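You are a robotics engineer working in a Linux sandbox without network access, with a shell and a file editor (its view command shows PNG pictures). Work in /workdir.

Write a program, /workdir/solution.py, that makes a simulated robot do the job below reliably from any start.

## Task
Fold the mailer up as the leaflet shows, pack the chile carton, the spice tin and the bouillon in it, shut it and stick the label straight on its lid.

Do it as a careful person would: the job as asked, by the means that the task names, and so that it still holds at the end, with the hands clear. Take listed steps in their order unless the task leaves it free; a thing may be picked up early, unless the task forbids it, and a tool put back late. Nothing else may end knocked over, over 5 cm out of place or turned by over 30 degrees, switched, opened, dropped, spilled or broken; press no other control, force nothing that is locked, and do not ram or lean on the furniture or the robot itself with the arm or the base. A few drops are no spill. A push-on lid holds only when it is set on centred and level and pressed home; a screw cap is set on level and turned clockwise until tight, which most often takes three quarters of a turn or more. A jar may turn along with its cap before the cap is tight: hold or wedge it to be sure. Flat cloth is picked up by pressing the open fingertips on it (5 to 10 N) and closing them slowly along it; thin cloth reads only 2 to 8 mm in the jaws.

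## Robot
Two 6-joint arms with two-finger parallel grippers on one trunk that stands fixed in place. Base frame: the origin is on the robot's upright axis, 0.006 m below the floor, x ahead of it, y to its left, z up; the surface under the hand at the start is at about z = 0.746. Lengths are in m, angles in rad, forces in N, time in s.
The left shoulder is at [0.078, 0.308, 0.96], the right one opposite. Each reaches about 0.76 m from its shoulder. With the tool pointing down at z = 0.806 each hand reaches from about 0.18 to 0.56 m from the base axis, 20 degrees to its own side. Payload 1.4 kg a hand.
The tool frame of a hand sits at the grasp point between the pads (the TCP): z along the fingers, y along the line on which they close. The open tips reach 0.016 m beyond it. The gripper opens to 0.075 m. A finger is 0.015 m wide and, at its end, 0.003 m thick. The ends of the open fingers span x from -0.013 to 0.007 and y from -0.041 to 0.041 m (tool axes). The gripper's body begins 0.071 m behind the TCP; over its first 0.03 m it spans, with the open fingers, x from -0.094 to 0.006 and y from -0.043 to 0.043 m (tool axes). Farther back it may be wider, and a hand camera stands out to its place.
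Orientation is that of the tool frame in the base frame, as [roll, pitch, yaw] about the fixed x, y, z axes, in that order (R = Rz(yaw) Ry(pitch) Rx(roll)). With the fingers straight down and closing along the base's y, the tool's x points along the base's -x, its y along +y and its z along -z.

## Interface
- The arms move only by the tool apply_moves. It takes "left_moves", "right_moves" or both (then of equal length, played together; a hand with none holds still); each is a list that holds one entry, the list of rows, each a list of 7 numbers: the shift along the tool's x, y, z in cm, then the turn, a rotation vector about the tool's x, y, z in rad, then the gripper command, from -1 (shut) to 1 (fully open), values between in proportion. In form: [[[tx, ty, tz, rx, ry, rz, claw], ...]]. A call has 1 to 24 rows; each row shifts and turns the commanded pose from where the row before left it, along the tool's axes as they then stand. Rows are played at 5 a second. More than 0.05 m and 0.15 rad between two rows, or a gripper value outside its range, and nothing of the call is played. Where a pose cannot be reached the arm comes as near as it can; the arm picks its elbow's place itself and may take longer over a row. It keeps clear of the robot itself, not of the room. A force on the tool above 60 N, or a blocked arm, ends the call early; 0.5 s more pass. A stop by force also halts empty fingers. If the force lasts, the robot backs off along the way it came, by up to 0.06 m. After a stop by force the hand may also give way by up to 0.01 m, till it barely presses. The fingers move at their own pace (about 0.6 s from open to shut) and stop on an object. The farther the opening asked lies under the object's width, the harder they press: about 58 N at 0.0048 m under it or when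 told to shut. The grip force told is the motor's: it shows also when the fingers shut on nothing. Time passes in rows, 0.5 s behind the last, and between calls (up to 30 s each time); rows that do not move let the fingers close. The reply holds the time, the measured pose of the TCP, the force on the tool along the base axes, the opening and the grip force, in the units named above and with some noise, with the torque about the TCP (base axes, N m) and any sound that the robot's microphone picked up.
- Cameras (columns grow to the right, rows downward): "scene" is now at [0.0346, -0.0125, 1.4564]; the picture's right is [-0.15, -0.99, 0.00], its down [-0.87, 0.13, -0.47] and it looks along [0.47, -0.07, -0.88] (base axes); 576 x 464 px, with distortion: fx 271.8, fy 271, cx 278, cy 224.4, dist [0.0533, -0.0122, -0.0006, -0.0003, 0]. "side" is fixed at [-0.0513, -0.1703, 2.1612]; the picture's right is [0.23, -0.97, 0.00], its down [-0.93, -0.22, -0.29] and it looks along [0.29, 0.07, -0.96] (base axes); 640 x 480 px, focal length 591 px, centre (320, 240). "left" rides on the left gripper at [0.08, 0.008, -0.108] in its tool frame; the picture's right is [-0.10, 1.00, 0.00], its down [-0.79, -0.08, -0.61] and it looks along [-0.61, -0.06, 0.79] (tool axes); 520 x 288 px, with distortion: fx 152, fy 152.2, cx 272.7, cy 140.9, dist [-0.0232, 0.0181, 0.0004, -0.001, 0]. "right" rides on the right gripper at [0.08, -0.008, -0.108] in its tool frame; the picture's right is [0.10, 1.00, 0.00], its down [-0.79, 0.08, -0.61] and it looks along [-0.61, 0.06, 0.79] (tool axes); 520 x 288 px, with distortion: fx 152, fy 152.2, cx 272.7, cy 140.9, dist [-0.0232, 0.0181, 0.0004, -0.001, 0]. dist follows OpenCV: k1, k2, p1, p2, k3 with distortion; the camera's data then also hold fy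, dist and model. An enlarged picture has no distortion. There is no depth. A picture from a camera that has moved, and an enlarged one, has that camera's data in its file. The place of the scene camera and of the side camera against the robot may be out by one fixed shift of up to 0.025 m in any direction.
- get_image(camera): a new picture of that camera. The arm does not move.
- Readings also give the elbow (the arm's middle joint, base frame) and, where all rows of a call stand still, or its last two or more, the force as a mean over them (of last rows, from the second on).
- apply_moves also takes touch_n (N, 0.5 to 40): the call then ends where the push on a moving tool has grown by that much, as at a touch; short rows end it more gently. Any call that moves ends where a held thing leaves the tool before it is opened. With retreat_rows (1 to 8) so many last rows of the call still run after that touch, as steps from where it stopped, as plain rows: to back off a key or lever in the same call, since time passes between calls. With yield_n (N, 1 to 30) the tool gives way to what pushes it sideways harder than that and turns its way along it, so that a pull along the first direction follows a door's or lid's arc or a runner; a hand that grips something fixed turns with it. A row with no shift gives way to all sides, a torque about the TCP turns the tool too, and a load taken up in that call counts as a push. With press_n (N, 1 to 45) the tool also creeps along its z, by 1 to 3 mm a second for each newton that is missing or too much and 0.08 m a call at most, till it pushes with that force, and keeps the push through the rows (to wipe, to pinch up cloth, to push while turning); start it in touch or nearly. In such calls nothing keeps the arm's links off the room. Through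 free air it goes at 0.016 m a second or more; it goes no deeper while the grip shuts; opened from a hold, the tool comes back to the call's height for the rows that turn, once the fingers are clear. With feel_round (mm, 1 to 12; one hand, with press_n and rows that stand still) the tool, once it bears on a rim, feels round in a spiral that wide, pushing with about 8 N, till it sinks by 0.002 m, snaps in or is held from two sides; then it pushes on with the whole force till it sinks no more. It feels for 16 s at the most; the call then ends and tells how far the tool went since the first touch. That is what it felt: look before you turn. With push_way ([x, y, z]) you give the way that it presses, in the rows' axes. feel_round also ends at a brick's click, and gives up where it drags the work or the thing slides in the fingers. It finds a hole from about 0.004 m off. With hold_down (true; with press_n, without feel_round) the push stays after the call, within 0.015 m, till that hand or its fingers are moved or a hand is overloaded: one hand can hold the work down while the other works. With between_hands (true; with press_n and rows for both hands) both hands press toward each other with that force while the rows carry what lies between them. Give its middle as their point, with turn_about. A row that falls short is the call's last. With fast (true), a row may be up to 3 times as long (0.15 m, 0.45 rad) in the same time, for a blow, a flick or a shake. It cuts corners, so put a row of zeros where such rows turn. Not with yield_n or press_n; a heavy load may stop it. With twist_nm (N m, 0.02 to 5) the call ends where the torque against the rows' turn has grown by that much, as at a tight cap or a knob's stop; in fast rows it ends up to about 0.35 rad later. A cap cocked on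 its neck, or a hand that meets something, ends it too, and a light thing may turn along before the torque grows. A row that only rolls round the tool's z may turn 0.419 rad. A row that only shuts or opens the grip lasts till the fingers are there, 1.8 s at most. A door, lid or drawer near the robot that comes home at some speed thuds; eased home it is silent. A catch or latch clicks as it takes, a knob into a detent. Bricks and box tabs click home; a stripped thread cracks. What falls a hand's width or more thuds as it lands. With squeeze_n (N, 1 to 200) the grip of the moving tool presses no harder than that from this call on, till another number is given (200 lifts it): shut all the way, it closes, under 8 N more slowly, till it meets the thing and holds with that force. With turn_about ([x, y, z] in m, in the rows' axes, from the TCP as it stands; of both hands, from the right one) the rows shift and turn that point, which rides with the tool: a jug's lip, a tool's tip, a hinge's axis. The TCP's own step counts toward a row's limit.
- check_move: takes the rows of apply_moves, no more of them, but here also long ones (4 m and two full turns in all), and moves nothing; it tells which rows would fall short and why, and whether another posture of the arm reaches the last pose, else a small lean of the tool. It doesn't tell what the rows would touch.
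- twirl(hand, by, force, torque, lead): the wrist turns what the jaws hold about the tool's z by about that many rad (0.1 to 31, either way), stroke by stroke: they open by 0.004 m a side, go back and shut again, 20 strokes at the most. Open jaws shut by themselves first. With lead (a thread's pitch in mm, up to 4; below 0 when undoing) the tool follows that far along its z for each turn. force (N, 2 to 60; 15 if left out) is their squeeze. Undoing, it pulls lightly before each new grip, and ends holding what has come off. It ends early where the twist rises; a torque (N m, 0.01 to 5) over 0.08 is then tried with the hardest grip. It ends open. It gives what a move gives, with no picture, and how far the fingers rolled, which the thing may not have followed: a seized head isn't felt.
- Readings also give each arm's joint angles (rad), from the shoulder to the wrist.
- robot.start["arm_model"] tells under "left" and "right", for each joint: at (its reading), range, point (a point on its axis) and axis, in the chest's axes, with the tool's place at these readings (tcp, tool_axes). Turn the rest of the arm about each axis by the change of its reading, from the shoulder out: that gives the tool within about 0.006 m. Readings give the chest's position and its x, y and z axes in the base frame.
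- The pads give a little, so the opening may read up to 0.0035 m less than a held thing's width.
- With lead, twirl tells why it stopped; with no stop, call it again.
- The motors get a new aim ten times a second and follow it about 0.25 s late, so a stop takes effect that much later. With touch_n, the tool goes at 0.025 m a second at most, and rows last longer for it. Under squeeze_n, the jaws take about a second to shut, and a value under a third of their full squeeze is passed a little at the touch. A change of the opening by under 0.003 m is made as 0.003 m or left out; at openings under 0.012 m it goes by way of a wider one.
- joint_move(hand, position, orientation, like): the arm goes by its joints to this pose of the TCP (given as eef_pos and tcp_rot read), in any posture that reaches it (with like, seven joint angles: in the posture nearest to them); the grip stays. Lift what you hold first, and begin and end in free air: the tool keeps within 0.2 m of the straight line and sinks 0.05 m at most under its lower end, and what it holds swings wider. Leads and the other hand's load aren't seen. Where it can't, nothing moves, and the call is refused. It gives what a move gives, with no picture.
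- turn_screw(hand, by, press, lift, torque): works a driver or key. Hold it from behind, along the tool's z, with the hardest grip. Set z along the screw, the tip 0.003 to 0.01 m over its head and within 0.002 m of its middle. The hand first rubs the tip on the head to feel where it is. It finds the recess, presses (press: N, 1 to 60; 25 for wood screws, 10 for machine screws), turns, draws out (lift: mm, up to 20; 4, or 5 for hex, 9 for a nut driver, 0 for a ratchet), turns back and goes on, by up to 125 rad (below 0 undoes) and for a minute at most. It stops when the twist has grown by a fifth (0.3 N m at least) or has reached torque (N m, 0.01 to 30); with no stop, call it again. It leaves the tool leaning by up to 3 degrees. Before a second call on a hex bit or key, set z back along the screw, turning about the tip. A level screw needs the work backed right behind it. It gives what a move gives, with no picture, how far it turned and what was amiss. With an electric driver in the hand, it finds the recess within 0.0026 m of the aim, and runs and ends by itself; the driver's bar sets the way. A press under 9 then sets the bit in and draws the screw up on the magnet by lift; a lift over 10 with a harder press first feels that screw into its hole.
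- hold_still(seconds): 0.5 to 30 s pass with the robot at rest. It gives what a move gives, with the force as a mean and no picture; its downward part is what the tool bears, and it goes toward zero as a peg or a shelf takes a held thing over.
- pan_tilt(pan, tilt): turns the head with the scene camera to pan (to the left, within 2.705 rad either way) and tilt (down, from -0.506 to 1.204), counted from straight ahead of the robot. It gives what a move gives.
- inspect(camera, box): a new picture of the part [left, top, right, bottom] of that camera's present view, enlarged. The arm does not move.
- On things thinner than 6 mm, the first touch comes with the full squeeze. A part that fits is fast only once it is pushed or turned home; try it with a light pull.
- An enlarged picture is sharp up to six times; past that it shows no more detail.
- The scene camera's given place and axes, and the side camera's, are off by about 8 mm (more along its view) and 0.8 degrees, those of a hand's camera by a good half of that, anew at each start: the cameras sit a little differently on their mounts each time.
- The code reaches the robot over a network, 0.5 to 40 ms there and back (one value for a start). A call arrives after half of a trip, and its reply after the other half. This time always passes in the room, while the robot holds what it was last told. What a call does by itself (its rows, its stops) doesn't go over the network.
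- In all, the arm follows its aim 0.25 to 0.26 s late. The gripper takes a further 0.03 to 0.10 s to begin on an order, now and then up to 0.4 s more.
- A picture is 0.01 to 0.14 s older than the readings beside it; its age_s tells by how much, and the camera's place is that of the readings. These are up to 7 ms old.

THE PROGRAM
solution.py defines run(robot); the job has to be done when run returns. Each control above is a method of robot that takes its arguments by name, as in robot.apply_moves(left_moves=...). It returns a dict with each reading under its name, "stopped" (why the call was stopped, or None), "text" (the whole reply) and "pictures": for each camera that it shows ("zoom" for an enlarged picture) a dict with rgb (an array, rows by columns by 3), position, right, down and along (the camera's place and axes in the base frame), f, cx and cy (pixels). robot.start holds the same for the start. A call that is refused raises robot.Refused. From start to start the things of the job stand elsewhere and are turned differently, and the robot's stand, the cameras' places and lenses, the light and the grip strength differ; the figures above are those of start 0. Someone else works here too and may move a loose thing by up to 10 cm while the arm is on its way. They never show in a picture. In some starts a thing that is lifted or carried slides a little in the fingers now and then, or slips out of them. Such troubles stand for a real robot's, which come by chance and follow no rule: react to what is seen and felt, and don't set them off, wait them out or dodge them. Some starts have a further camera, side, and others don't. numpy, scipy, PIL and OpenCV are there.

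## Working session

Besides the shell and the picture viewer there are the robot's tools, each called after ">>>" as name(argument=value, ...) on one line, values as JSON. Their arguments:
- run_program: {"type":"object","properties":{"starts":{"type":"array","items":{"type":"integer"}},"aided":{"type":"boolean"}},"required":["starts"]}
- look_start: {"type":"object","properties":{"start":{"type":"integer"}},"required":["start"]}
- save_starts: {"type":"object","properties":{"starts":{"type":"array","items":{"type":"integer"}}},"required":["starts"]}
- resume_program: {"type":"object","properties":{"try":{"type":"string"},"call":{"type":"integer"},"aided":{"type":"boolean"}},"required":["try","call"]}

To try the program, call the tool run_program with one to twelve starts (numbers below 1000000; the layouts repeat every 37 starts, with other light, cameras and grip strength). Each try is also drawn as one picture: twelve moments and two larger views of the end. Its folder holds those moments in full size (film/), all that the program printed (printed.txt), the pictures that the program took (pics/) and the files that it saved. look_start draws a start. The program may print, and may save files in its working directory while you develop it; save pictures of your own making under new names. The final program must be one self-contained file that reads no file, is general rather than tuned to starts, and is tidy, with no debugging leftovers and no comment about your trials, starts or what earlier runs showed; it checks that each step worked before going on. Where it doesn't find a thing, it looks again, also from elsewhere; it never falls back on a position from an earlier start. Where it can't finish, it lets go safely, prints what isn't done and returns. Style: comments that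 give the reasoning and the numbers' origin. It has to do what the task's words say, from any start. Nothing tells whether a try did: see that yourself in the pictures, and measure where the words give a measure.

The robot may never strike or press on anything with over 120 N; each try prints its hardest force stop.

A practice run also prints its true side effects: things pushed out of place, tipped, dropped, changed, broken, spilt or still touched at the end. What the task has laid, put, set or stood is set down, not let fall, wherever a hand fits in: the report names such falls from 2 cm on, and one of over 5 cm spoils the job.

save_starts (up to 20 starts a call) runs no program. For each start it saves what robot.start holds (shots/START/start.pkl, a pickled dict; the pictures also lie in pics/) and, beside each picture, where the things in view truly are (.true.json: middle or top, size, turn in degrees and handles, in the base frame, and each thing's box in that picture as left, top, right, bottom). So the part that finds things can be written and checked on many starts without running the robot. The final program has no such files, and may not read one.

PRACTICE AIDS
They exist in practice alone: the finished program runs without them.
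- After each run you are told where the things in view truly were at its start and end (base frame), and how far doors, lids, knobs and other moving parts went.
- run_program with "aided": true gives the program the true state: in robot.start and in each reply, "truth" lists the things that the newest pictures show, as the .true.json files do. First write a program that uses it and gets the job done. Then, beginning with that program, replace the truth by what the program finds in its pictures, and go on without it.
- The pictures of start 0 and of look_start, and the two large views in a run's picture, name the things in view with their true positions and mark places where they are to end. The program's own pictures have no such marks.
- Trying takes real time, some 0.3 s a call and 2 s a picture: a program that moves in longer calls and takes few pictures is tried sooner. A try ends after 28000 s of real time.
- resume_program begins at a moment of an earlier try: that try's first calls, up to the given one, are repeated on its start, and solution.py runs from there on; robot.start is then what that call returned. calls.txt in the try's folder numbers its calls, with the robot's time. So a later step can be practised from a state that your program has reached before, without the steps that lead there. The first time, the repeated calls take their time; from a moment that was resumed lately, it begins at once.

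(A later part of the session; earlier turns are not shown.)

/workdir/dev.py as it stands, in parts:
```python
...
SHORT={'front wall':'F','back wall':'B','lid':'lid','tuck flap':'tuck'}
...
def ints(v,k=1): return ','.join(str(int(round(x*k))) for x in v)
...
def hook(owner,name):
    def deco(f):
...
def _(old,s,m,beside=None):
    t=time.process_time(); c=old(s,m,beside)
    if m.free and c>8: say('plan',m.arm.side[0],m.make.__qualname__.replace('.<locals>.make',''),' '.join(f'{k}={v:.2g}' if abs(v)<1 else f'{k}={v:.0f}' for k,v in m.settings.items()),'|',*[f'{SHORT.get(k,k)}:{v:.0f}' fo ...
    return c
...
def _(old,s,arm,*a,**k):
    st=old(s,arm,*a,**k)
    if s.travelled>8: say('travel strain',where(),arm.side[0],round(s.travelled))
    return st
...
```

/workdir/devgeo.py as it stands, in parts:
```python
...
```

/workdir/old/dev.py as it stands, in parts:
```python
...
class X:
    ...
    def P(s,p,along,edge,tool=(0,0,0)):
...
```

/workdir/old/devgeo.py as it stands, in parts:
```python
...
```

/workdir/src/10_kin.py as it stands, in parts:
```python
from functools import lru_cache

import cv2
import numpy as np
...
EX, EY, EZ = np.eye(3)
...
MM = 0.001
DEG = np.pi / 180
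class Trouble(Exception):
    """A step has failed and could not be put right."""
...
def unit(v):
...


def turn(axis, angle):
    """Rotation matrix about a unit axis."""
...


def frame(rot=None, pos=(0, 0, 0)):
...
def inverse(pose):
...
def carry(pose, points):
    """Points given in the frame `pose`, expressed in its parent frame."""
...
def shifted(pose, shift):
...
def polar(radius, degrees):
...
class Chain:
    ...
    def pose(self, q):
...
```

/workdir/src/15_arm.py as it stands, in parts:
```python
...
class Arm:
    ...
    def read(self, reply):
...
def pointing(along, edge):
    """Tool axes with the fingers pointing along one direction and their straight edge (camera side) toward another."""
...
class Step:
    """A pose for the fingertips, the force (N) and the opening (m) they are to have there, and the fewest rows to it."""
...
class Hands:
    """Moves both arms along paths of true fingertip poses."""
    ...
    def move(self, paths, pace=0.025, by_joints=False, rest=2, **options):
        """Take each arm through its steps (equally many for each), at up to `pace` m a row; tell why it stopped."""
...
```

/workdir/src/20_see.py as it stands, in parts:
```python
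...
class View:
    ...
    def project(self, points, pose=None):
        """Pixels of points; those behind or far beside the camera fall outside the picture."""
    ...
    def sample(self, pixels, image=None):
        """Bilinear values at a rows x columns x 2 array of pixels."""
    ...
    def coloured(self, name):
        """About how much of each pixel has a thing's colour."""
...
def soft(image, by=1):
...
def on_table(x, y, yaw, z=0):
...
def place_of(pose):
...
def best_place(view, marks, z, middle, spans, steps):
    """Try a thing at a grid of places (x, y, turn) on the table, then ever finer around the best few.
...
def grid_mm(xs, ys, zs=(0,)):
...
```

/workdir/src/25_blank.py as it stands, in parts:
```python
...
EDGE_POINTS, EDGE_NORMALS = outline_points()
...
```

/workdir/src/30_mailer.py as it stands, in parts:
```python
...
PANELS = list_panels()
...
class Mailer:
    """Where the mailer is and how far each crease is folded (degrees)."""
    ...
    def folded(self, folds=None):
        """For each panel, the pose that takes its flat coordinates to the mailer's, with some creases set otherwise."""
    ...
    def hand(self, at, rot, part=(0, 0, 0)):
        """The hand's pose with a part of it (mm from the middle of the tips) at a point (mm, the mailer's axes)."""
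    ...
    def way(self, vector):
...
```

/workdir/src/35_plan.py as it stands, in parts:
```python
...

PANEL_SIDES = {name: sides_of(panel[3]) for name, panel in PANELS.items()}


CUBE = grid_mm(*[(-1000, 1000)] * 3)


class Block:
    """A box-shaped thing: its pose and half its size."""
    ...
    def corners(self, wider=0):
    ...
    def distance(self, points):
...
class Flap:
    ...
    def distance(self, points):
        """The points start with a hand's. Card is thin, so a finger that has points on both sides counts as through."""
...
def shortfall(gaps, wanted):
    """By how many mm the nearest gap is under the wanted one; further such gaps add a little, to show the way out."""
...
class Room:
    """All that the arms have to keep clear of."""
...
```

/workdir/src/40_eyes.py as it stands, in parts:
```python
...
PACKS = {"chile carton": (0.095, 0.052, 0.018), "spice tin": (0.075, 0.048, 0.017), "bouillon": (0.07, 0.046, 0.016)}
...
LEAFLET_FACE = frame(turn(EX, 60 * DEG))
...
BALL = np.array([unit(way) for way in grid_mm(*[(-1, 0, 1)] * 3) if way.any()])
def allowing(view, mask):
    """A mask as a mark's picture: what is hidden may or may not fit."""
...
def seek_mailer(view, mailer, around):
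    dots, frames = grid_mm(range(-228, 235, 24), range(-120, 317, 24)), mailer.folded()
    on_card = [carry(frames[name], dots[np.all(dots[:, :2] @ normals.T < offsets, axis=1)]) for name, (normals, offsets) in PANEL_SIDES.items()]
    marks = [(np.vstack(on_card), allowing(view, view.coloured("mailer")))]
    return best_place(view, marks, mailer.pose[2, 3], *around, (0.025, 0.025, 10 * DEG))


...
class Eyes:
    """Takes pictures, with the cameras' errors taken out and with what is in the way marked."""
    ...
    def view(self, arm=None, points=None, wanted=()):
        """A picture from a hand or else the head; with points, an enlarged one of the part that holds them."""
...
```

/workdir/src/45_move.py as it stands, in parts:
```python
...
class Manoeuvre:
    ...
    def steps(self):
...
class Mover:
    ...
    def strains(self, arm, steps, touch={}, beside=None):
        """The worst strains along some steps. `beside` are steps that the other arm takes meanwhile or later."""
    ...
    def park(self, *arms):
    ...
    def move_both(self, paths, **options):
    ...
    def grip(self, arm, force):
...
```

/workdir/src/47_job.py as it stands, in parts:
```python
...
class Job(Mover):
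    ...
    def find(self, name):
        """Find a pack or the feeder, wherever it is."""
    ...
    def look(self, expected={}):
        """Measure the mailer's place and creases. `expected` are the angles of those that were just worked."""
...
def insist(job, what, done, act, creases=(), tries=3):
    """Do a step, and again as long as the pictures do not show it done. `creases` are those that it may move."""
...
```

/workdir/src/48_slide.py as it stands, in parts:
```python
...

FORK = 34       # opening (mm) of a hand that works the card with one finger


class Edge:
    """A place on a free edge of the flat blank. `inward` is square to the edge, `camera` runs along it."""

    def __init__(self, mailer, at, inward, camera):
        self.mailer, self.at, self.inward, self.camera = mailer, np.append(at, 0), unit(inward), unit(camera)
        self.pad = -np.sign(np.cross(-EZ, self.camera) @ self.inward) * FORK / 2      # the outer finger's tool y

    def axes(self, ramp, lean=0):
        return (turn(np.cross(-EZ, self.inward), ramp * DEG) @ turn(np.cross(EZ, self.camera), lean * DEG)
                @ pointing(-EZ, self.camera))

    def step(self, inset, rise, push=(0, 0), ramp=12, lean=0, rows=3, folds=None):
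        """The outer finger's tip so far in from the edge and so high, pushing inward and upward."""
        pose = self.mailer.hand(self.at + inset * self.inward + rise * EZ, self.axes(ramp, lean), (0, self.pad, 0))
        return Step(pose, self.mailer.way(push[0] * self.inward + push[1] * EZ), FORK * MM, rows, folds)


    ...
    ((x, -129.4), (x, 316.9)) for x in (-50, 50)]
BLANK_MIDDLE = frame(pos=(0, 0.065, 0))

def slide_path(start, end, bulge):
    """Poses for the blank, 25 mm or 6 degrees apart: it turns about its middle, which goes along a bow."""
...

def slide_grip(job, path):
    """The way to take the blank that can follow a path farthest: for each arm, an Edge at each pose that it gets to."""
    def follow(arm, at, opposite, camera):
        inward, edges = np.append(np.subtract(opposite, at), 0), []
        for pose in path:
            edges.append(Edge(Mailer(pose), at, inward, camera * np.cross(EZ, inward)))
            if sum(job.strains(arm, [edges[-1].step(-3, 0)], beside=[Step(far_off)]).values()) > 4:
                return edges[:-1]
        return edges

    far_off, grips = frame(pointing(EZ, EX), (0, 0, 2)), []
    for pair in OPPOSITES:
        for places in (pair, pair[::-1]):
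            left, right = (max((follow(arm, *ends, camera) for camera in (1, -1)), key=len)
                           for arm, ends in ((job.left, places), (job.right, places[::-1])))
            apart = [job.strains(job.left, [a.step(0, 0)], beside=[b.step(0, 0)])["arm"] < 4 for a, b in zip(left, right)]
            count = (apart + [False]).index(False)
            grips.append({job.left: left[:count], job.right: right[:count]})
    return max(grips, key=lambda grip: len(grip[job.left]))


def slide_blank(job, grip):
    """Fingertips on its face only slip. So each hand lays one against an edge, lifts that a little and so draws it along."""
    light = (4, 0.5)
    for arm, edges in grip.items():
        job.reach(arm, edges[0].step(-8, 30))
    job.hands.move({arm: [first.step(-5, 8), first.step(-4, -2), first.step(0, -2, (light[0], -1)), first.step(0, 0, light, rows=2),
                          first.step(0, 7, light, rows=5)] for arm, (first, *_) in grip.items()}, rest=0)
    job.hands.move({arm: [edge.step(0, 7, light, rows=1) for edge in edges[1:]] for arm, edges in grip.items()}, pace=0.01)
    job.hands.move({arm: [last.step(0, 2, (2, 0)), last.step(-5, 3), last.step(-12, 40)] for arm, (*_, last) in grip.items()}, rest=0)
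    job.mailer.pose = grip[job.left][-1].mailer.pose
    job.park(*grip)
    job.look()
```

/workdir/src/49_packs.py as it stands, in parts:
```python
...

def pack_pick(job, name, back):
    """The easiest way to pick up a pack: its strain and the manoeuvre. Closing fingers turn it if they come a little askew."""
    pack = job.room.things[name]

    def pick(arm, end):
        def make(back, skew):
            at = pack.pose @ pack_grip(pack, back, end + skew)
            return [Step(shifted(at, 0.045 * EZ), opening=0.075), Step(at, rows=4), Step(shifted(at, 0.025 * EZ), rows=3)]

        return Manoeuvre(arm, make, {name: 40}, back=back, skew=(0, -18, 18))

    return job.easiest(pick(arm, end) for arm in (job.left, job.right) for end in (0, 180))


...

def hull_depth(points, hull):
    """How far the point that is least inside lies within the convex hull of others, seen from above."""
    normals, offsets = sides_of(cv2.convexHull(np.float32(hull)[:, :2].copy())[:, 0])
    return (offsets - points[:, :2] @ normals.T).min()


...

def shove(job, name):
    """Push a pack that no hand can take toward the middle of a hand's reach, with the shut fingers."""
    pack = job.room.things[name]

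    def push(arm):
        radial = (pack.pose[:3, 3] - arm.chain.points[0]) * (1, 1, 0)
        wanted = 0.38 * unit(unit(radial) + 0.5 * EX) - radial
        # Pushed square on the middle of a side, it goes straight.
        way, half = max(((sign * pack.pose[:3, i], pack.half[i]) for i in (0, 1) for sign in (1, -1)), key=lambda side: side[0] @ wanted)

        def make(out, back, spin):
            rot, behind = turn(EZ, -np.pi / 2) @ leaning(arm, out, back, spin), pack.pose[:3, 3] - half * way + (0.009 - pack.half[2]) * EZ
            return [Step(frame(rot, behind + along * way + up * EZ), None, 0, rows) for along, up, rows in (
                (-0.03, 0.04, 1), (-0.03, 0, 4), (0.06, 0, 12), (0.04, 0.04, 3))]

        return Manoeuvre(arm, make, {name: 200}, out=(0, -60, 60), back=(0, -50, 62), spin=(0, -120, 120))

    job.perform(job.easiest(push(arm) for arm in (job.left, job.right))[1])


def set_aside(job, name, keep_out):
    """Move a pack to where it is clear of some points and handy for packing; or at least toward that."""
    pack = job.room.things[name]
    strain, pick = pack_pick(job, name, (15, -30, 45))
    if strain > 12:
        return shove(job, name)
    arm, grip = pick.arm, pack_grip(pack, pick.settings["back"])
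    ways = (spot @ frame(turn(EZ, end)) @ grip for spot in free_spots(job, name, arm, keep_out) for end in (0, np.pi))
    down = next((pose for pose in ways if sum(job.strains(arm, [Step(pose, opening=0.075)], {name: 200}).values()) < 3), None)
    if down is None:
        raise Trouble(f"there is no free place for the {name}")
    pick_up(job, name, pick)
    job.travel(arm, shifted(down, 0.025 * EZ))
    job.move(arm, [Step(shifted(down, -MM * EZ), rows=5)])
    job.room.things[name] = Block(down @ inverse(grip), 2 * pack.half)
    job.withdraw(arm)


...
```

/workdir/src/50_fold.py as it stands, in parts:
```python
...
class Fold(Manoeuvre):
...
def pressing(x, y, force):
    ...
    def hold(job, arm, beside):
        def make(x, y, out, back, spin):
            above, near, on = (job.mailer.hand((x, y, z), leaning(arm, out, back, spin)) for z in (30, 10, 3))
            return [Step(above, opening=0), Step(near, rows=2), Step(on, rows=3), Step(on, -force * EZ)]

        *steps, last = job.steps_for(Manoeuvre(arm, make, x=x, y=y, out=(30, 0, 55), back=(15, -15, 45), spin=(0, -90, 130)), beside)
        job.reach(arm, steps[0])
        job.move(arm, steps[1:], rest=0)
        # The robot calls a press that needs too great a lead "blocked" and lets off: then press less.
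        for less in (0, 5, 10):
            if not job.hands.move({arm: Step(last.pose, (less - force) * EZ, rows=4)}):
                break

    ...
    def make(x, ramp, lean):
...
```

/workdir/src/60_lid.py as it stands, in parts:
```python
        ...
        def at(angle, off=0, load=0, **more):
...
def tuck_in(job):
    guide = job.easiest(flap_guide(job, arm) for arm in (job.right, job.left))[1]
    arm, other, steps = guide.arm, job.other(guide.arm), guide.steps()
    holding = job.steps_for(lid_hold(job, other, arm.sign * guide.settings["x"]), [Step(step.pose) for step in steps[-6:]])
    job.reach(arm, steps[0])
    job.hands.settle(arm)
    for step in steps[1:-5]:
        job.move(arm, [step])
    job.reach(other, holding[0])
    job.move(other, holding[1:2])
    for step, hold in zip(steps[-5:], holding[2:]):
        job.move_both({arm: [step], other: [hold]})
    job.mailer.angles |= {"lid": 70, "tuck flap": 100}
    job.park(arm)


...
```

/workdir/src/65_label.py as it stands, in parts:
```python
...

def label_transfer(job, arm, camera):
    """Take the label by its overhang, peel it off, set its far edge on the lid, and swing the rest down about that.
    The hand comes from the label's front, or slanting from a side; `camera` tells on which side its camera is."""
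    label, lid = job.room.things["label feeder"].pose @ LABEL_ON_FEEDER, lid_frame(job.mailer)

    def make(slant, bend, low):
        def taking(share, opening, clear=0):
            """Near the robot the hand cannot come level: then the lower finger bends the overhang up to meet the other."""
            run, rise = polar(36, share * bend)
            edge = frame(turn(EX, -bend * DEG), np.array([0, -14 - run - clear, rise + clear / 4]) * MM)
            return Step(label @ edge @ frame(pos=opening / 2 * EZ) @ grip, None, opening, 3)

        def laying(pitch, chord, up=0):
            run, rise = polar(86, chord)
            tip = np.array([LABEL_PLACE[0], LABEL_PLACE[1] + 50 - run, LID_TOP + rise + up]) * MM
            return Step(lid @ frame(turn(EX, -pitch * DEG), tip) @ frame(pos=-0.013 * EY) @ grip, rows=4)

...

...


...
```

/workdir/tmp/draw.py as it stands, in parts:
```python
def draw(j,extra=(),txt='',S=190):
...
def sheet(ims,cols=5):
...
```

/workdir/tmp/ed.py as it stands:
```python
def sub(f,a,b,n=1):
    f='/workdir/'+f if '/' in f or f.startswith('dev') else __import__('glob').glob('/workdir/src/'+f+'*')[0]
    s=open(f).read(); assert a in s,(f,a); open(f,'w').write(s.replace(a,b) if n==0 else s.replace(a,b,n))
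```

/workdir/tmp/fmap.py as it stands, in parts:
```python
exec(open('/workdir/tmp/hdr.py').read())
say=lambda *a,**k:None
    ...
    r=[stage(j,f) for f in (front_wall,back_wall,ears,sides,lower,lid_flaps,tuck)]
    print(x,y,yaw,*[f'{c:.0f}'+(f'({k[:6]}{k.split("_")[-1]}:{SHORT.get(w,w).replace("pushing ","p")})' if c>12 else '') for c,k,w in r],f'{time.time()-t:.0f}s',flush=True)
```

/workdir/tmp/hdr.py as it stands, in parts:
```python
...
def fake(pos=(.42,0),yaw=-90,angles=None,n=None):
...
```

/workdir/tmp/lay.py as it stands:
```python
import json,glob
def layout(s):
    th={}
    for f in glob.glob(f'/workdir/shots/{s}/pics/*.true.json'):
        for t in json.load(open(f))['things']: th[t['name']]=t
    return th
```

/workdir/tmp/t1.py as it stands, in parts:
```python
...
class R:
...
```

```bash
cd /workdir && cat > src/49_place.py <<'E'
# ----------------------------------------------------- making room for the work

RIM = EDGE_POINTS[::5]
DOTS = np.vstack(list(PANEL_DOTS.values()))
# The table that has to be bare (in the mailer's frame): under the blank, and where fingers come down beside it.
WORK_AREA = np.vstack([DOTS, RIM, grid_mm((-265, 265), (-20, 10, 40)), grid_mm((-180, -215, -250), (175, 205, 235)), grid_mm((20, 50, 80), (-150,))])


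def gap_to(thing, points):
    """From a thing to the nearest of some points on the table."""
    return thing.distance(points + 5 * MM * EZ).min()


def choose_work_place(job):
    """Both arms can do all their folds with the blank's lid pointing away from the robot and its floor about 0.41 m
    ahead. The feeder and the leaflet must stay where they are; a pack in the way only costs time."""
    def cost(pose):
        x, y, yaw = place_of(pose)
        area, total = carry(pose, WORK_AREA), ((x - 0.41) / 0.022) ** 2 + (y / 0.075) ** 2 + ((yaw / DEG + 88) / 6) ** 2
        for name, thing in job.room.things.items():
            gap = gap_to(thing, area)
            total += 0.8 * (gap < 0.025) if name in PACKS else np.interp(gap, (-0.05, 0.012, 0.03, 0.09), (500, 10, 2, 0))
        return total

    return min((on_table(x, y, yaw * DEG, job.mailer.pose[2, 3]) for x in np.arange(0.38, 0.44, 0.01)
                for y in np.arange(-0.16, 0.25, 0.01) for yaw in (-94, -88, -82, -76)), key=cost)


def clearest_path(job):
    def cost(path):
        points = np.vstack([carry(pose, RIM) for pose in path[1:]])
        return len(path) + sum(shortfall(thing.distance(points + 5 * MM * EZ), 20) * (0.05 if name in PACKS else 3)
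                               for name, thing in job.room.things.items())

    return min((slide_path(job.mailer.pose, job.work_place, bulge) for bulge in grid_mm(*[(-100, -50, 0, 50, 100)] * 2)[:, :2]), key=cost)


def making_room(job):
    job.work_place = choose_work_place(job)
    # What lies between the things and the place in front of the robot is table for sure.
    job.tabletop = np.vstack([job.mailer.corners(), carry(job.work_place, WORK_AREA), *(job.room.things[name].corners() for name in ("label feeder", *PACKS))])

    def in_place():
        x, y, yaw = place_of(inverse(job.work_place) @ job.mailer.pose)
        return abs(x) < 0.025 and -0.012 < y < 0.025 and abs(yaw) < 5 * DEG

    def slide():
        path = clearest_path(job)
        clear(np.vstack([carry(pose, np.vstack([RIM, DOTS[::3]])) for pose in path[1:]] + [carry(job.work_place, WORK_AREA)]))
        slide_blank(job, slide_grip(job, path))

    def clear(area):
        def is_clear(name):
            job.find(name)
            return gap_to(job.room.things[name], area) > 0.008

        for name in PACKS:
            insist(job, f"move the {name} out of the way", lambda: is_clear(name), lambda: set_aside(job, name, area), tries=5)

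    insist(job, "bring the flat mailer within reach", in_place, slide, tries=8)
    clear(carry(job.mailer.pose, WORK_AREA))


E
python3 - <<'E'
exec(open('/workdir/tmp/ed.py').read())
sub('35','''for name, panel in PANELS.items()}

''','''for name, panel in PANELS.items()}
PANEL_DOTS = {name: np.array([dot for dot in grid_mm(range(-220, 235, 24), range(-120, 317, 24)) if np.all(normals @ dot[:2] < offsets)]).reshape(-1, 3)
              for name, (normals, offsets) in PANEL_SIDES.items()}

''')
s=open('/workdir/src/40_eyes.py').read(); a=s.index('    dots, frames = grid_mm'); b=s.index('    return best_place(view, marks, mailer.pose')
s=s[:a]+'''    dots = np.vstack([carry(mailer.folded()[name], dots) for name, dots in PANEL_DOTS.items()])
    marks = [(dots, allowing(view, view.coloured("mailer")))]
'''+s[b:]
open('/workdir/src/40_eyes.py','w').write(s)
sub('48','''    return max(grips, key=lambda grip: len(grip[job.left]))
''','''    best = max(grips, key=lambda grip: len(grip[job.left]))
    if len(best[job.left]) < 2:
        raise Trouble("no two opposite edges are within reach")
    return best
''')
sub('48','job.hands.move(','job.move_both(',0)
sub('48','''    job.park(*grip)
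    job.look()
''','')
sub('47','''show

''','''show
        self.work_place = None      # the pose in which the blank is to be folded
        self.tabletop = None        # points whose hull is known to be table

''')
E
cat > tmp/dry.py <<'E'
exec(open('/workdir/tmp/hdr.py').read()); exec(open('tmp/draw.py').read())
OUT=[]
def say(*a,**k):
    t=' '.join(' '.join(map(str,a)).split())
    if not t.startswith('plan'): OUT.append(t.replace('travel strain','T'))
print_=print
def print(*a): OUT.append(' '.join(map(str,a)))
def rep(s,m,beside):
    W=s.strains(m.arm,m.steps(),m.touch,beside)
    if sum(W.values())>13: say(m.make.__qualname__.split('.')[0],m.arm.side[0],*[f'{SHORT.get(k,k)}:{v:.0f}' for k,v in W.items() if v>3])
@hook(Mover,'steps_for')
def _(old,s,m,beside=None): st=old(s,m,beside); rep(s,m,beside); return st
@hook(Mover,'easiest')
def _(old,s,ms):
    c,m=old(s,ms)
    if 'pack_pick' not in m.make.__qualname__: rep(s,m,None)
    if 'label_tr' in m.make.__qualname__: say('L',m.arm.side[0],ints(m.settings.values()))
    return c,m
@hook(Mover,'grip')
def _(old,s,arm,force):
    old(s,arm,force); near=[k for k in PACKS if k in s.room.things and s.room.things[k].distance(arm.goal[:3,3])<.005]
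    if near: arm.width=PACKS[near[0]][1]
@hook(None,'set_aside')
def _(old,j,n,k): old(j,n,k); say('aside',n[0],ints(j.room.things[n].pose[:2,3],100))
@hook(Mover,'perform')
def _(old,s,m):
    old(s,m)
    if 'shove' in m.make.__qualname__: st=m.steps(); b=s.room.things[next(iter(m.touch))]; b.pose=shifted(b.pose,(st[2].pose-st[1].pose)[:3,3]*.7); say('SHOVE')
@hook(None,'slide_blank')
def _(old,j,g): old(j,g); say('slide',ints(g[j.left][0].at[:2]),'>',ints(place_of(j.mailer.pose)*(100,100,1/DEG)))
ims=[]
for n in eval(sys.argv[1]):
    t=time.time(); j=fake(None,n=n); OUT.clear(); T=j.mailer.pose
    try:
        for f in eval(sys.argv[2]): f(j)
    except Trouble as e: OUT.append('FAIL '+str(e))
    print_(n,'; '.join(dict.fromkeys(OUT)),f'{time.time()-t:.0f}s',flush=True); ims.append(draw(j,[(T,(255,0,0))],str(n),150))
if len(sys.argv)>3: sheet(ims,6)
E
tail -n 6 tmp/m1.txt; tail -n 1 tmp/m2.txt; timeout 550 python3 tmp/dry.py "range(37)" "[making_room]" 1 2>&1 | cut -c1-260
```

```text
33 -16 -90 57(front_r0:plate) 4 8 6 25(pack_ll0:plate) 4 10 106s
33 -8 -90 63(front_r0:plate) 4 7 7 11 13(flap_tl0:reach) 10 111s
33 0 -90 63(front_r2:plate) 6 6 6 11 26(flap_tr0:reach) 10 99s
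33 8 -90 60(front_r2:plate) 16(lid_lil1:reach) 7 7 11 13(flap_tr0:reach) 10 106s
33 16 -90 55(front_r2:plate) 21(lid_lil1:reach) 7 12(pressil5:pplate) 24(pack_lr2:plate) 4 10 110s
39 12 -108 0 129(back_wl3:reach) 8 5 31(pack_lr2:Ri) 3 0 80s
0 While trying to move the chile carton out of the way: there is no free place for the chile carton.; While trying to bring the flat mailer within reach: could not move the chile carton out of the way.; FAIL could not bring the flat mailer within reach 42s
1 While trying to move the spice tin out of the way: there is no free place for the spice tin.; While trying to bring the flat mailer within reach: could not move the spice tin out of the way.; FAIL could not bring the flat mailer within reach 31s
2 While trying to move the chile carton out of the way: there is no free place for the chile carton.; While trying to bring the flat mailer within reach: could not move the chile carton out of the way.; FAIL could not bring the flat mailer within reach 26s
3 While trying to move the spice tin out of the way: there is no free place for the spice tin.; While trying to bring the flat mailer within reach: could not move the spice tin out of the way.; FAIL could not bring the flat mailer within reach 12s
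4 While trying to move the spice tin out of the way: there is no free place for the spice tin.; While trying to bring the flat mailer within reach: could not move the spice tin out of the way.; FAIL could not bring the flat mailer within reach 14s
5 While trying to move the spice tin out of the way: there is no free place for the spice tin.; While trying to bring the flat mailer within reach: could not move the spice tin out of the way.; FAIL could not bring the flat mailer within reach 15s
6 While trying to move the chile carton out of the way: there is no free place for the chile carton.; While trying to bring the flat mailer within reach: could not move the chile carton out of the way.; FAIL could not bring the flat mailer within reach 24s
7 While trying to move the spice tin out of the way: there is no free place for the spice tin.; While trying to bring the flat mailer within reach: could not move the spice tin out of the way.; FAIL could not bring the flat mailer within reach 27s
8 While trying to move the chile carton out of the way: there is no free place for the chile carton.; While trying to bring the flat mailer within reach: could not move the chile carton out of the way.; FAIL could not bring the flat mailer within reach 35s
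9 While trying to move the chile carton out of the way: there is no free place for the chile carton.; While trying to bring the flat mailer within reach: could not move the chile carton out of the way.; FAIL could not bring the flat mailer within reach 27s
10 While trying to move the chile carton out of the way: there is no free place for the chile carton.; While trying to bring the flat mailer within reach: could not move the chile carton out of the way.; FAIL could not bring the flat mailer within reach 25s
11 slide -162,92 > 41,0,-88 1s
12 While trying to move the chile carton out of the way: there is no free place for the chile carton.; While trying to bring the flat mailer within reach: could not move the chile carton out of the way.; FAIL could not bring the flat mailer within reach 25s
13 While trying to move the chile carton out of the way: there is no free place for the chile carton.; While trying to bring the flat mailer within reach: could not move the chile carton out of the way.; FAIL could not bring the flat mailer within reach 15s
14 While trying to move the chile carton out of the way: there is no free place for the chile carton.; While trying to bring the flat mailer within reach: could not move the chile carton out of the way.; FAIL could not bring the flat mailer within reach 17s
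15 While trying to bring the flat mailer within reach: no two opposite edges are within reach.; FAIL could not bring the flat mailer within reach 1s
16 aside s 50,38; slide -235,0 > 41,7,-88 1s
17 While trying to bring the flat mailer within reach: no two opposite edges are within reach.; FAIL could not bring the flat mailer within reach 1s
18 While trying to move the chile carton out of the way: there is no free place for the chile carton.; While trying to bring the flat mailer within reach: could not move the chile carton out of the way.; FAIL could not bring the flat mailer within reach 24s
19 slide -162,92 > 38,5,-87; slide -235,0 > 40,5,-82 1s
20 While trying to move the bouillon out of the way: there is no free place for the bouillon.; While trying to bring the flat mailer within reach: could not move the bouillon out of the way.; FAIL could not bring the flat mailer within reach 28s
21 While trying to move the chile carton out of the way: there is no free place for the chile carton.; While trying to bring the flat mailer within reach: could not move the chile carton out of the way.; FAIL could not bring the flat mailer within reach 26s
22 While trying to move the bouillon out of the way: there is no free place for the bouillon.; While trying to bring the flat mailer within reach: could not move the bouillon out of the way.; FAIL could not bring the flat mailer within reach 14s
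23 While trying to move the chile carton out of the way: there is no free place for the chile carton.; While trying to bring the flat mailer within reach: could not move the chile carton out of the way.; FAIL could not bring the flat mailer within reach 35s
24 While trying to move the chile carton out of the way: there is no free place for the chile carton.; While trying to bring the flat mailer within reach: could not move the chile carton out of the way.; FAIL could not bring the flat mailer within reach 35s
25 While trying to move the chile carton out of the way: there is no free place for the chile carton.; While trying to bring the flat mailer within reach: could not move the chile carton out of the way.; FAIL could not bring the flat mailer within reach 32s
26 While trying to bring the flat mailer within reach: no two opposite edges are within reach.; FAIL could not bring the flat mailer within reach 1s
```

```bash
cd /workdir && cat > tmp/t2.py <<'E'
src=open('/workdir/tmp/t1.py').read().split('for n in range(37)')[0]; exec(src)
ims=[]
for n in range(1,37,2):
    r=R(n); h=Hands(r); L=layout(n)['mailer']; m=Mailer(on_table(*L['centre'][:2],L['yaw']*DEG,L['centre'][2])); room=Room(m,.74); e=Eyes(h,room); v=e.view()
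    light=soft(v.rgb.min(-1)); px=v.project(carry(m.pose,EDGE_POINTS+.03*EDGE_NORMALS))[None]; ref=np.percentile(v.sample(px,light)[v.sample(px,v.open)>.5],70)
    X,Y=np.meshgrid(np.arange(.9,.1,-.008),np.arange(.8,-.8,-.008),indexing='ij'); P=v.project(np.dstack([X,Y,X*0+.74]))
    a=np.clip(v.sample(P),0,1); k=(v.sample(P,light)>.8*ref)&(v.sample(P,v.open)>.5); a[k]*=(1,.6,.6); ims.append(np.uint8(a[...,::-1]*255))
cv2.imwrite('tmp/a.png',np.vstack([np.hstack(ims[k:k+6]) for k in (0,6,12)]))
E
python3 tmp/t2.py; cat tmp/m1.txt | tail -n +6;  tail -n 1 tmp/m2.txt
```

```text
38 -16 -90 0 4 10 2 39(pack_ll0:Li) 0 0 47s
38 -8 -90 0 4 8 8 0 3 0 52s
38 0 -90 0 4 6 3 0 9 0 51s
38 8 -90 0 4 6 8 0 3 0 43s
38 16 -90 0 8 6 3 37(pack_lr2:Ri) 0 0 53s
47 0 -90 0 4 6 7 0 1 0 53s
39 12 -72 0 13(lid_lil1:reach) 8 11 0 3 0 75s
```

View /workdir/tmp/a.png

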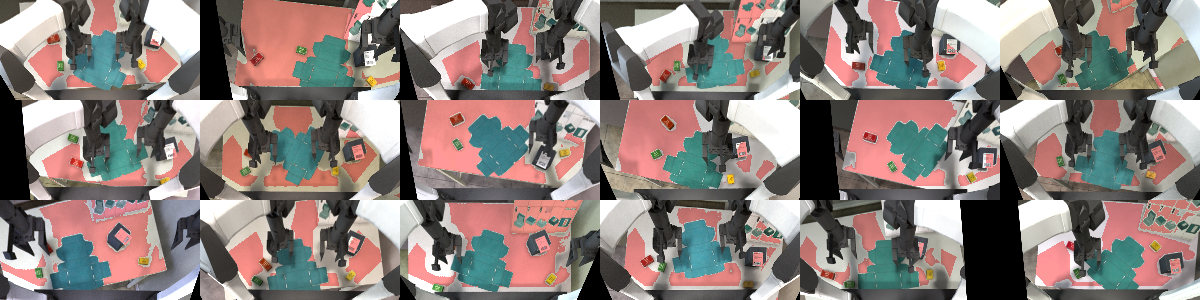

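```bash
cd /workdir && python3 - <<'E'
exec(open('/workdir/tmp/ed.py').read())
s=open('src/48_slide.py').read()
s=s.replace('FORK = 34       # opening (mm) of a hand that works the card with one finger\n\n\n','')
s=s.replace('''`camera` runs along it."""''','''`camera` runs along it.
    The hand is open by `fork` mm and leans outward by `ramp` degrees, so that only its outer finger touches."""''')
s=s.replace('def __init__(self, mailer, at, inward, camera):','def __init__(self, mailer, at, inward, camera, fork=34, ramp=12):')
s=s.replace('''        self.pad = -np''','''        self.fork, self.ramp = fork, ramp
        self.pad = -np''').replace('* FORK / 2','* fork / 2')
a=s.index('    def axes(self'); b=s.index('BLANK_MIDDLE =')
s=s[:a]+'''    def step(self, inset, rise, push=(0, 0), ramp=None, lean=0, rows=3, folds=None):
        """The outer finger's tip so far in from the edge and so high, pushing inward and upward."""
        axes = (turn(np.cross(-EZ, self.inward), (ramp or self.ramp) * DEG) @ turn(np.cross(EZ, self.camera), lean * DEG)
                @ pointing(-EZ, self.camera))
        pose = self.mailer.hand(self.at + inset * self.inward + rise * EZ, axes, (0, self.pad, 0))
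        return Step(pose, self.mailer.way(push[0] * self.inward + push[1] * EZ), self.fork * MM, rows, folds)


# Places on the outline (mm) that face each other: across the blank, and along it.
ACROSS = [(234.7, -12), (234.7, 12), (162.5, -86), (162.5, 86), (146, 205)]
OPPOSITES = [((-a[0], a[1]), b) for a in ACROSS for b in ACROSS if abs(a[1] - b[1]) < 100] + [
    ((side * a, low), (side * b, high)) for side in (-1, 1)
    for a, low, b, high in ((50, -129.4, 50, 316.9), (130, -125.3, 130, 125.3), (85, -129.4, 130, 125.3), (205, -61.9, 205, 61.9))]
'''+s[b:]
a=s.index('def slide_grip'); b=s.index('def slide_blank')
s=s[:a]+'''def slide_grip(job, path):
    """The way to take the blank that can follow a path farthest: for each arm, an Edge at each pose that it gets to."""
    def follow(arm, at, opposite, camera, fork, ramp):
        inward, edges = np.append(np.subtract(opposite, at), 0), []
        for pose in path:
            edge = Edge(Mailer(pose), at, inward, camera * np.cross(EZ, inward), fork, ramp)
            if sum((job.strains(arm, [edge.step(-5, 0)]) | {"arm": 0}).values()) > 4:
                break
            edges.append(edge)
        return edges

    def together(left, right):
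        apart = [job.strains(job.left, [a.step(12, 0)], beside=[b.step(12, 0)])["arm"] < 4 for a, b in zip(left, right)]
        count = (apart + [False]).index(False)
        return {job.left: left[:count], job.right: right[:count]}

    best, most = None, 1.2
    for places in OPPOSITES + [pair[::-1] for pair in OPPOSITES]:
        worth = 1 - 1.5 * np.abs(unit(np.subtract(*places))).min()     # a slanting pair may slip
        lefts, rights = ([follow(arm, *ends, camera, *hand) for hand in ((34, 12), (72, 6), (22, 24)) for camera in (1, -1)]
                         for arm, ends in ((job.left, places), (job.right, places[::-1])))
        for left, right in product(lefts, rights):
            if worth * min(len(left), len(right)) > most and worth * len((grip := together(left, right))[job.left]) > most:
                best, most = grip, worth * len(grip[job.left])
    if best is None:
        raise Trouble("no two opposite edges are within reach")
    return best


'''+s[b:]
open('src/48_slide.py','w').write(s)
sub('10','import lru_cache\n','import lru_cache\nfrom itertools import product\n')
s=open('src/49_packs.py').read(); a=s.index('def hull_depth'); b=s.index('def shove')
s=s[:a]+'''def bare_table(job, arm):
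    """A test for points: do all lie on bare table? That is as pale as it is round the mailer; the floor is darker."""
    def test(points):
        return np.any([view.sample(view.project(points)[None], light) > 0.8 for view, light in seen], axis=0).all()

    seen = []
    for view in (job.eyes.view(), job.eyes.view(arm)):
        light = soft(view.rgb.min(-1)) * view.open
        around = view.sample(view.project(carry(job.mailer.pose, EDGE_POINTS + 0.03 * EDGE_NORMALS))[None], light)
        seen.append((view, light / max(np.percentile(around, 80), 0.75)))
    return test


def free_spots(job, name, arm, keep_out):
    """Poses on the table for a pack from which an arm can pack it, the nearest first."""
    pack, spots, is_bare = job.room.things[name], [], bare_table(job, arm)
    others = np.vstack([keep_out, *(carry(thing.pose, np.sign(BALL) * (thing.half + 0.02))
                                    for other, thing in job.room.things.items() if other != name)]) * (1, 1, 0)
    for heading, reach in product(range(-60, 61, 5), np.arange(0.28, 0.57, 0.02)):
        x, y = arm.chain.points[0, :2] + polar(reach, heading)
        spot = Block(on_table(x, y, (heading + 180) * DEG, job.room.table + pack.half[2]), 2 * pack.half)
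        if spot.distance(others + spot.pose[2, 3] * EZ).min() > 0.022 and is_bare(carry(spot.pose, CUBE[::2] * pack.half)):
            spots.append(spot.pose)
    return sorted(spots, key=lambda spot: np.linalg.norm(spot[:3, 3] - pack.pose[:3, 3]))


'''+s[b:]
open('src/49_packs.py','w').write(s)
s=open('src/49_place.py').read(); a=s.index('    # What lies between'); b=s.index('\n    def in_place'); open('src/49_place.py','w').write(s[:a]+s[b:])
sub('47','''        self.tabletop = None        # points whose hull is known to be table
''','')
E
cat >> tmp/hdr.py <<'E'
def bare_table(j,arm):
    T=inverse(j.room.things['leaflet'].pose@inverse(LEAFLET_FACE@frame(pos=(0,.15,-.04)))); y=j.room.things['leaflet'].pose[1,3]
    return lambda P:bool(np.all((P[:,1]<y+.95)&(P[:,1]>y-.2)&(P[:,0]>.2)))
E
sed -i 's/^ims=\[\]$/@hook(None,"insist")\ndef _(old,j,what,done,act,creases=(),tries=3):\n    for _ in range(tries):\n        if done(): return\n        act(); j.withdraw(j.left,j.right)\n    if not done(): raise Trouble(what)\nims=[]/' tmp/dry.py
cat > dry <<'E'
#!/bin/bash
# ./dry "list of layouts" "[phases]" : offline dry run on two cores
python3 tmp/dry.py "list($1)[0::2]" "$2" > tmp/d0.txt 2>&1 & python3 tmp/dry.py "list($1)[1::2]" "$2" > tmp/d1.txt 2>&1; wait; cat tmp/d0.txt tmp/d1.txt | sort -n -s -k1,1 | cut -c1-${W:-250}
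E
chmod +x dry; ./dry "range(37)" "[making_room]" | head -60
```

```text
0 aside c 61,40; aside s 41,39; slide -162,86 > 41,7,-88 3s
1 aside s 38,36; slide -162,86 > 40,3,-88 3s
2 aside c 54,43; slide -235,12 > 40,10,-88 2s
3 aside s 54,34; slide -235,-12 > 41,0,-88 2s
4 aside s 36,27; slide -162,-86 > 41,-4,-88 2s
5 aside s 50,34; slide -162,86 > 41,4,-88 2s
6 aside c 55,39; slide -235,-12 > 41,8,-88 2s
7 aside s 50,30; slide -235,-12 > 41,-1,-88 2s
8 aside c 51,46; aside s 35,47; slide -235,-12 > 41,16,-88 4s
9 aside c 35,38; slide -162,86 > 41,6,-88 2s
10 aside c 34,35; aside s 62,35; slide 50,-129 > 37,4,-143; FAIL no two opposite edges are within reach 5s
11 slide -162,86 > 41,0,-88 1s
12 aside c 29,53; aside s 46,53; FAIL no two opposite edges are within reach 3s
13 aside c 36,33; aside s 52,30; slide -235,-12 > 41,0,-88 3s
14 aside c 43,37; slide -162,86 > 41,4,-88 3s
15 slide -130,125 > 43,0,-31; aside c 50,42; T slide_blank l 10; slide -50,317 > 39,4,-36; FAIL no two opposite edges are within reach 5s
16 aside s 61,40; slide -235,-12 > 41,7,-88 2s
17 slide -130,125 > 39,2,-78; slide -235,-12 > 42,4,-88 3s
18 aside c 54,43; aside s 40,42; slide -235,-12 > 41,10,-88 3s
19 slide -162,86 > 40,5,-82 2s
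20 aside b 42,51; slide -162,86 > 40,8,-88 3s
21 FAIL there is no free place for the chile carton 1s
22 aside b 32,-15; slide -235,-12 > 41,9,-82 2s
23 aside c 56,34; aside s 41,36; slide -235,-12 > 41,4,-88 3s
24 aside c 56,34; slide -235,-12 > 42,2,-88 3s
25 aside c 51,46; FAIL that is out of reach 2s
26 slide -162,86 > 43,0,-88 2s
27 aside c 41,39; slide -162,86 > 40,6,-88 2s
28 aside s 26,50; slide -162,86 > 42,11,-88 3s
29 aside c 54,43; slide -235,12 > 41,12,-88 2s
30 aside c 34,32; slide -162,86 > 41,1,-88 2s
31 aside s 36,35; slide -235,-12 > 41,4,-88 2s
32 aside c 62,35; FAIL no two opposite edges are within reach 3s
33 aside s 40,58; slide -162,86 > 29,22,-82; slide -162,86 > 30,23,-79; slide -162,86 > 35,24,-78; slide 130,125 > 42,24,-76 7s
34 aside s 42,43; FAIL no two opposite edges are within reach 2s
35 aside s 34,28; slide -235,12 > 41,-5,-88 3s
36 slide -235,-12 > 41,9,-88 1s
```

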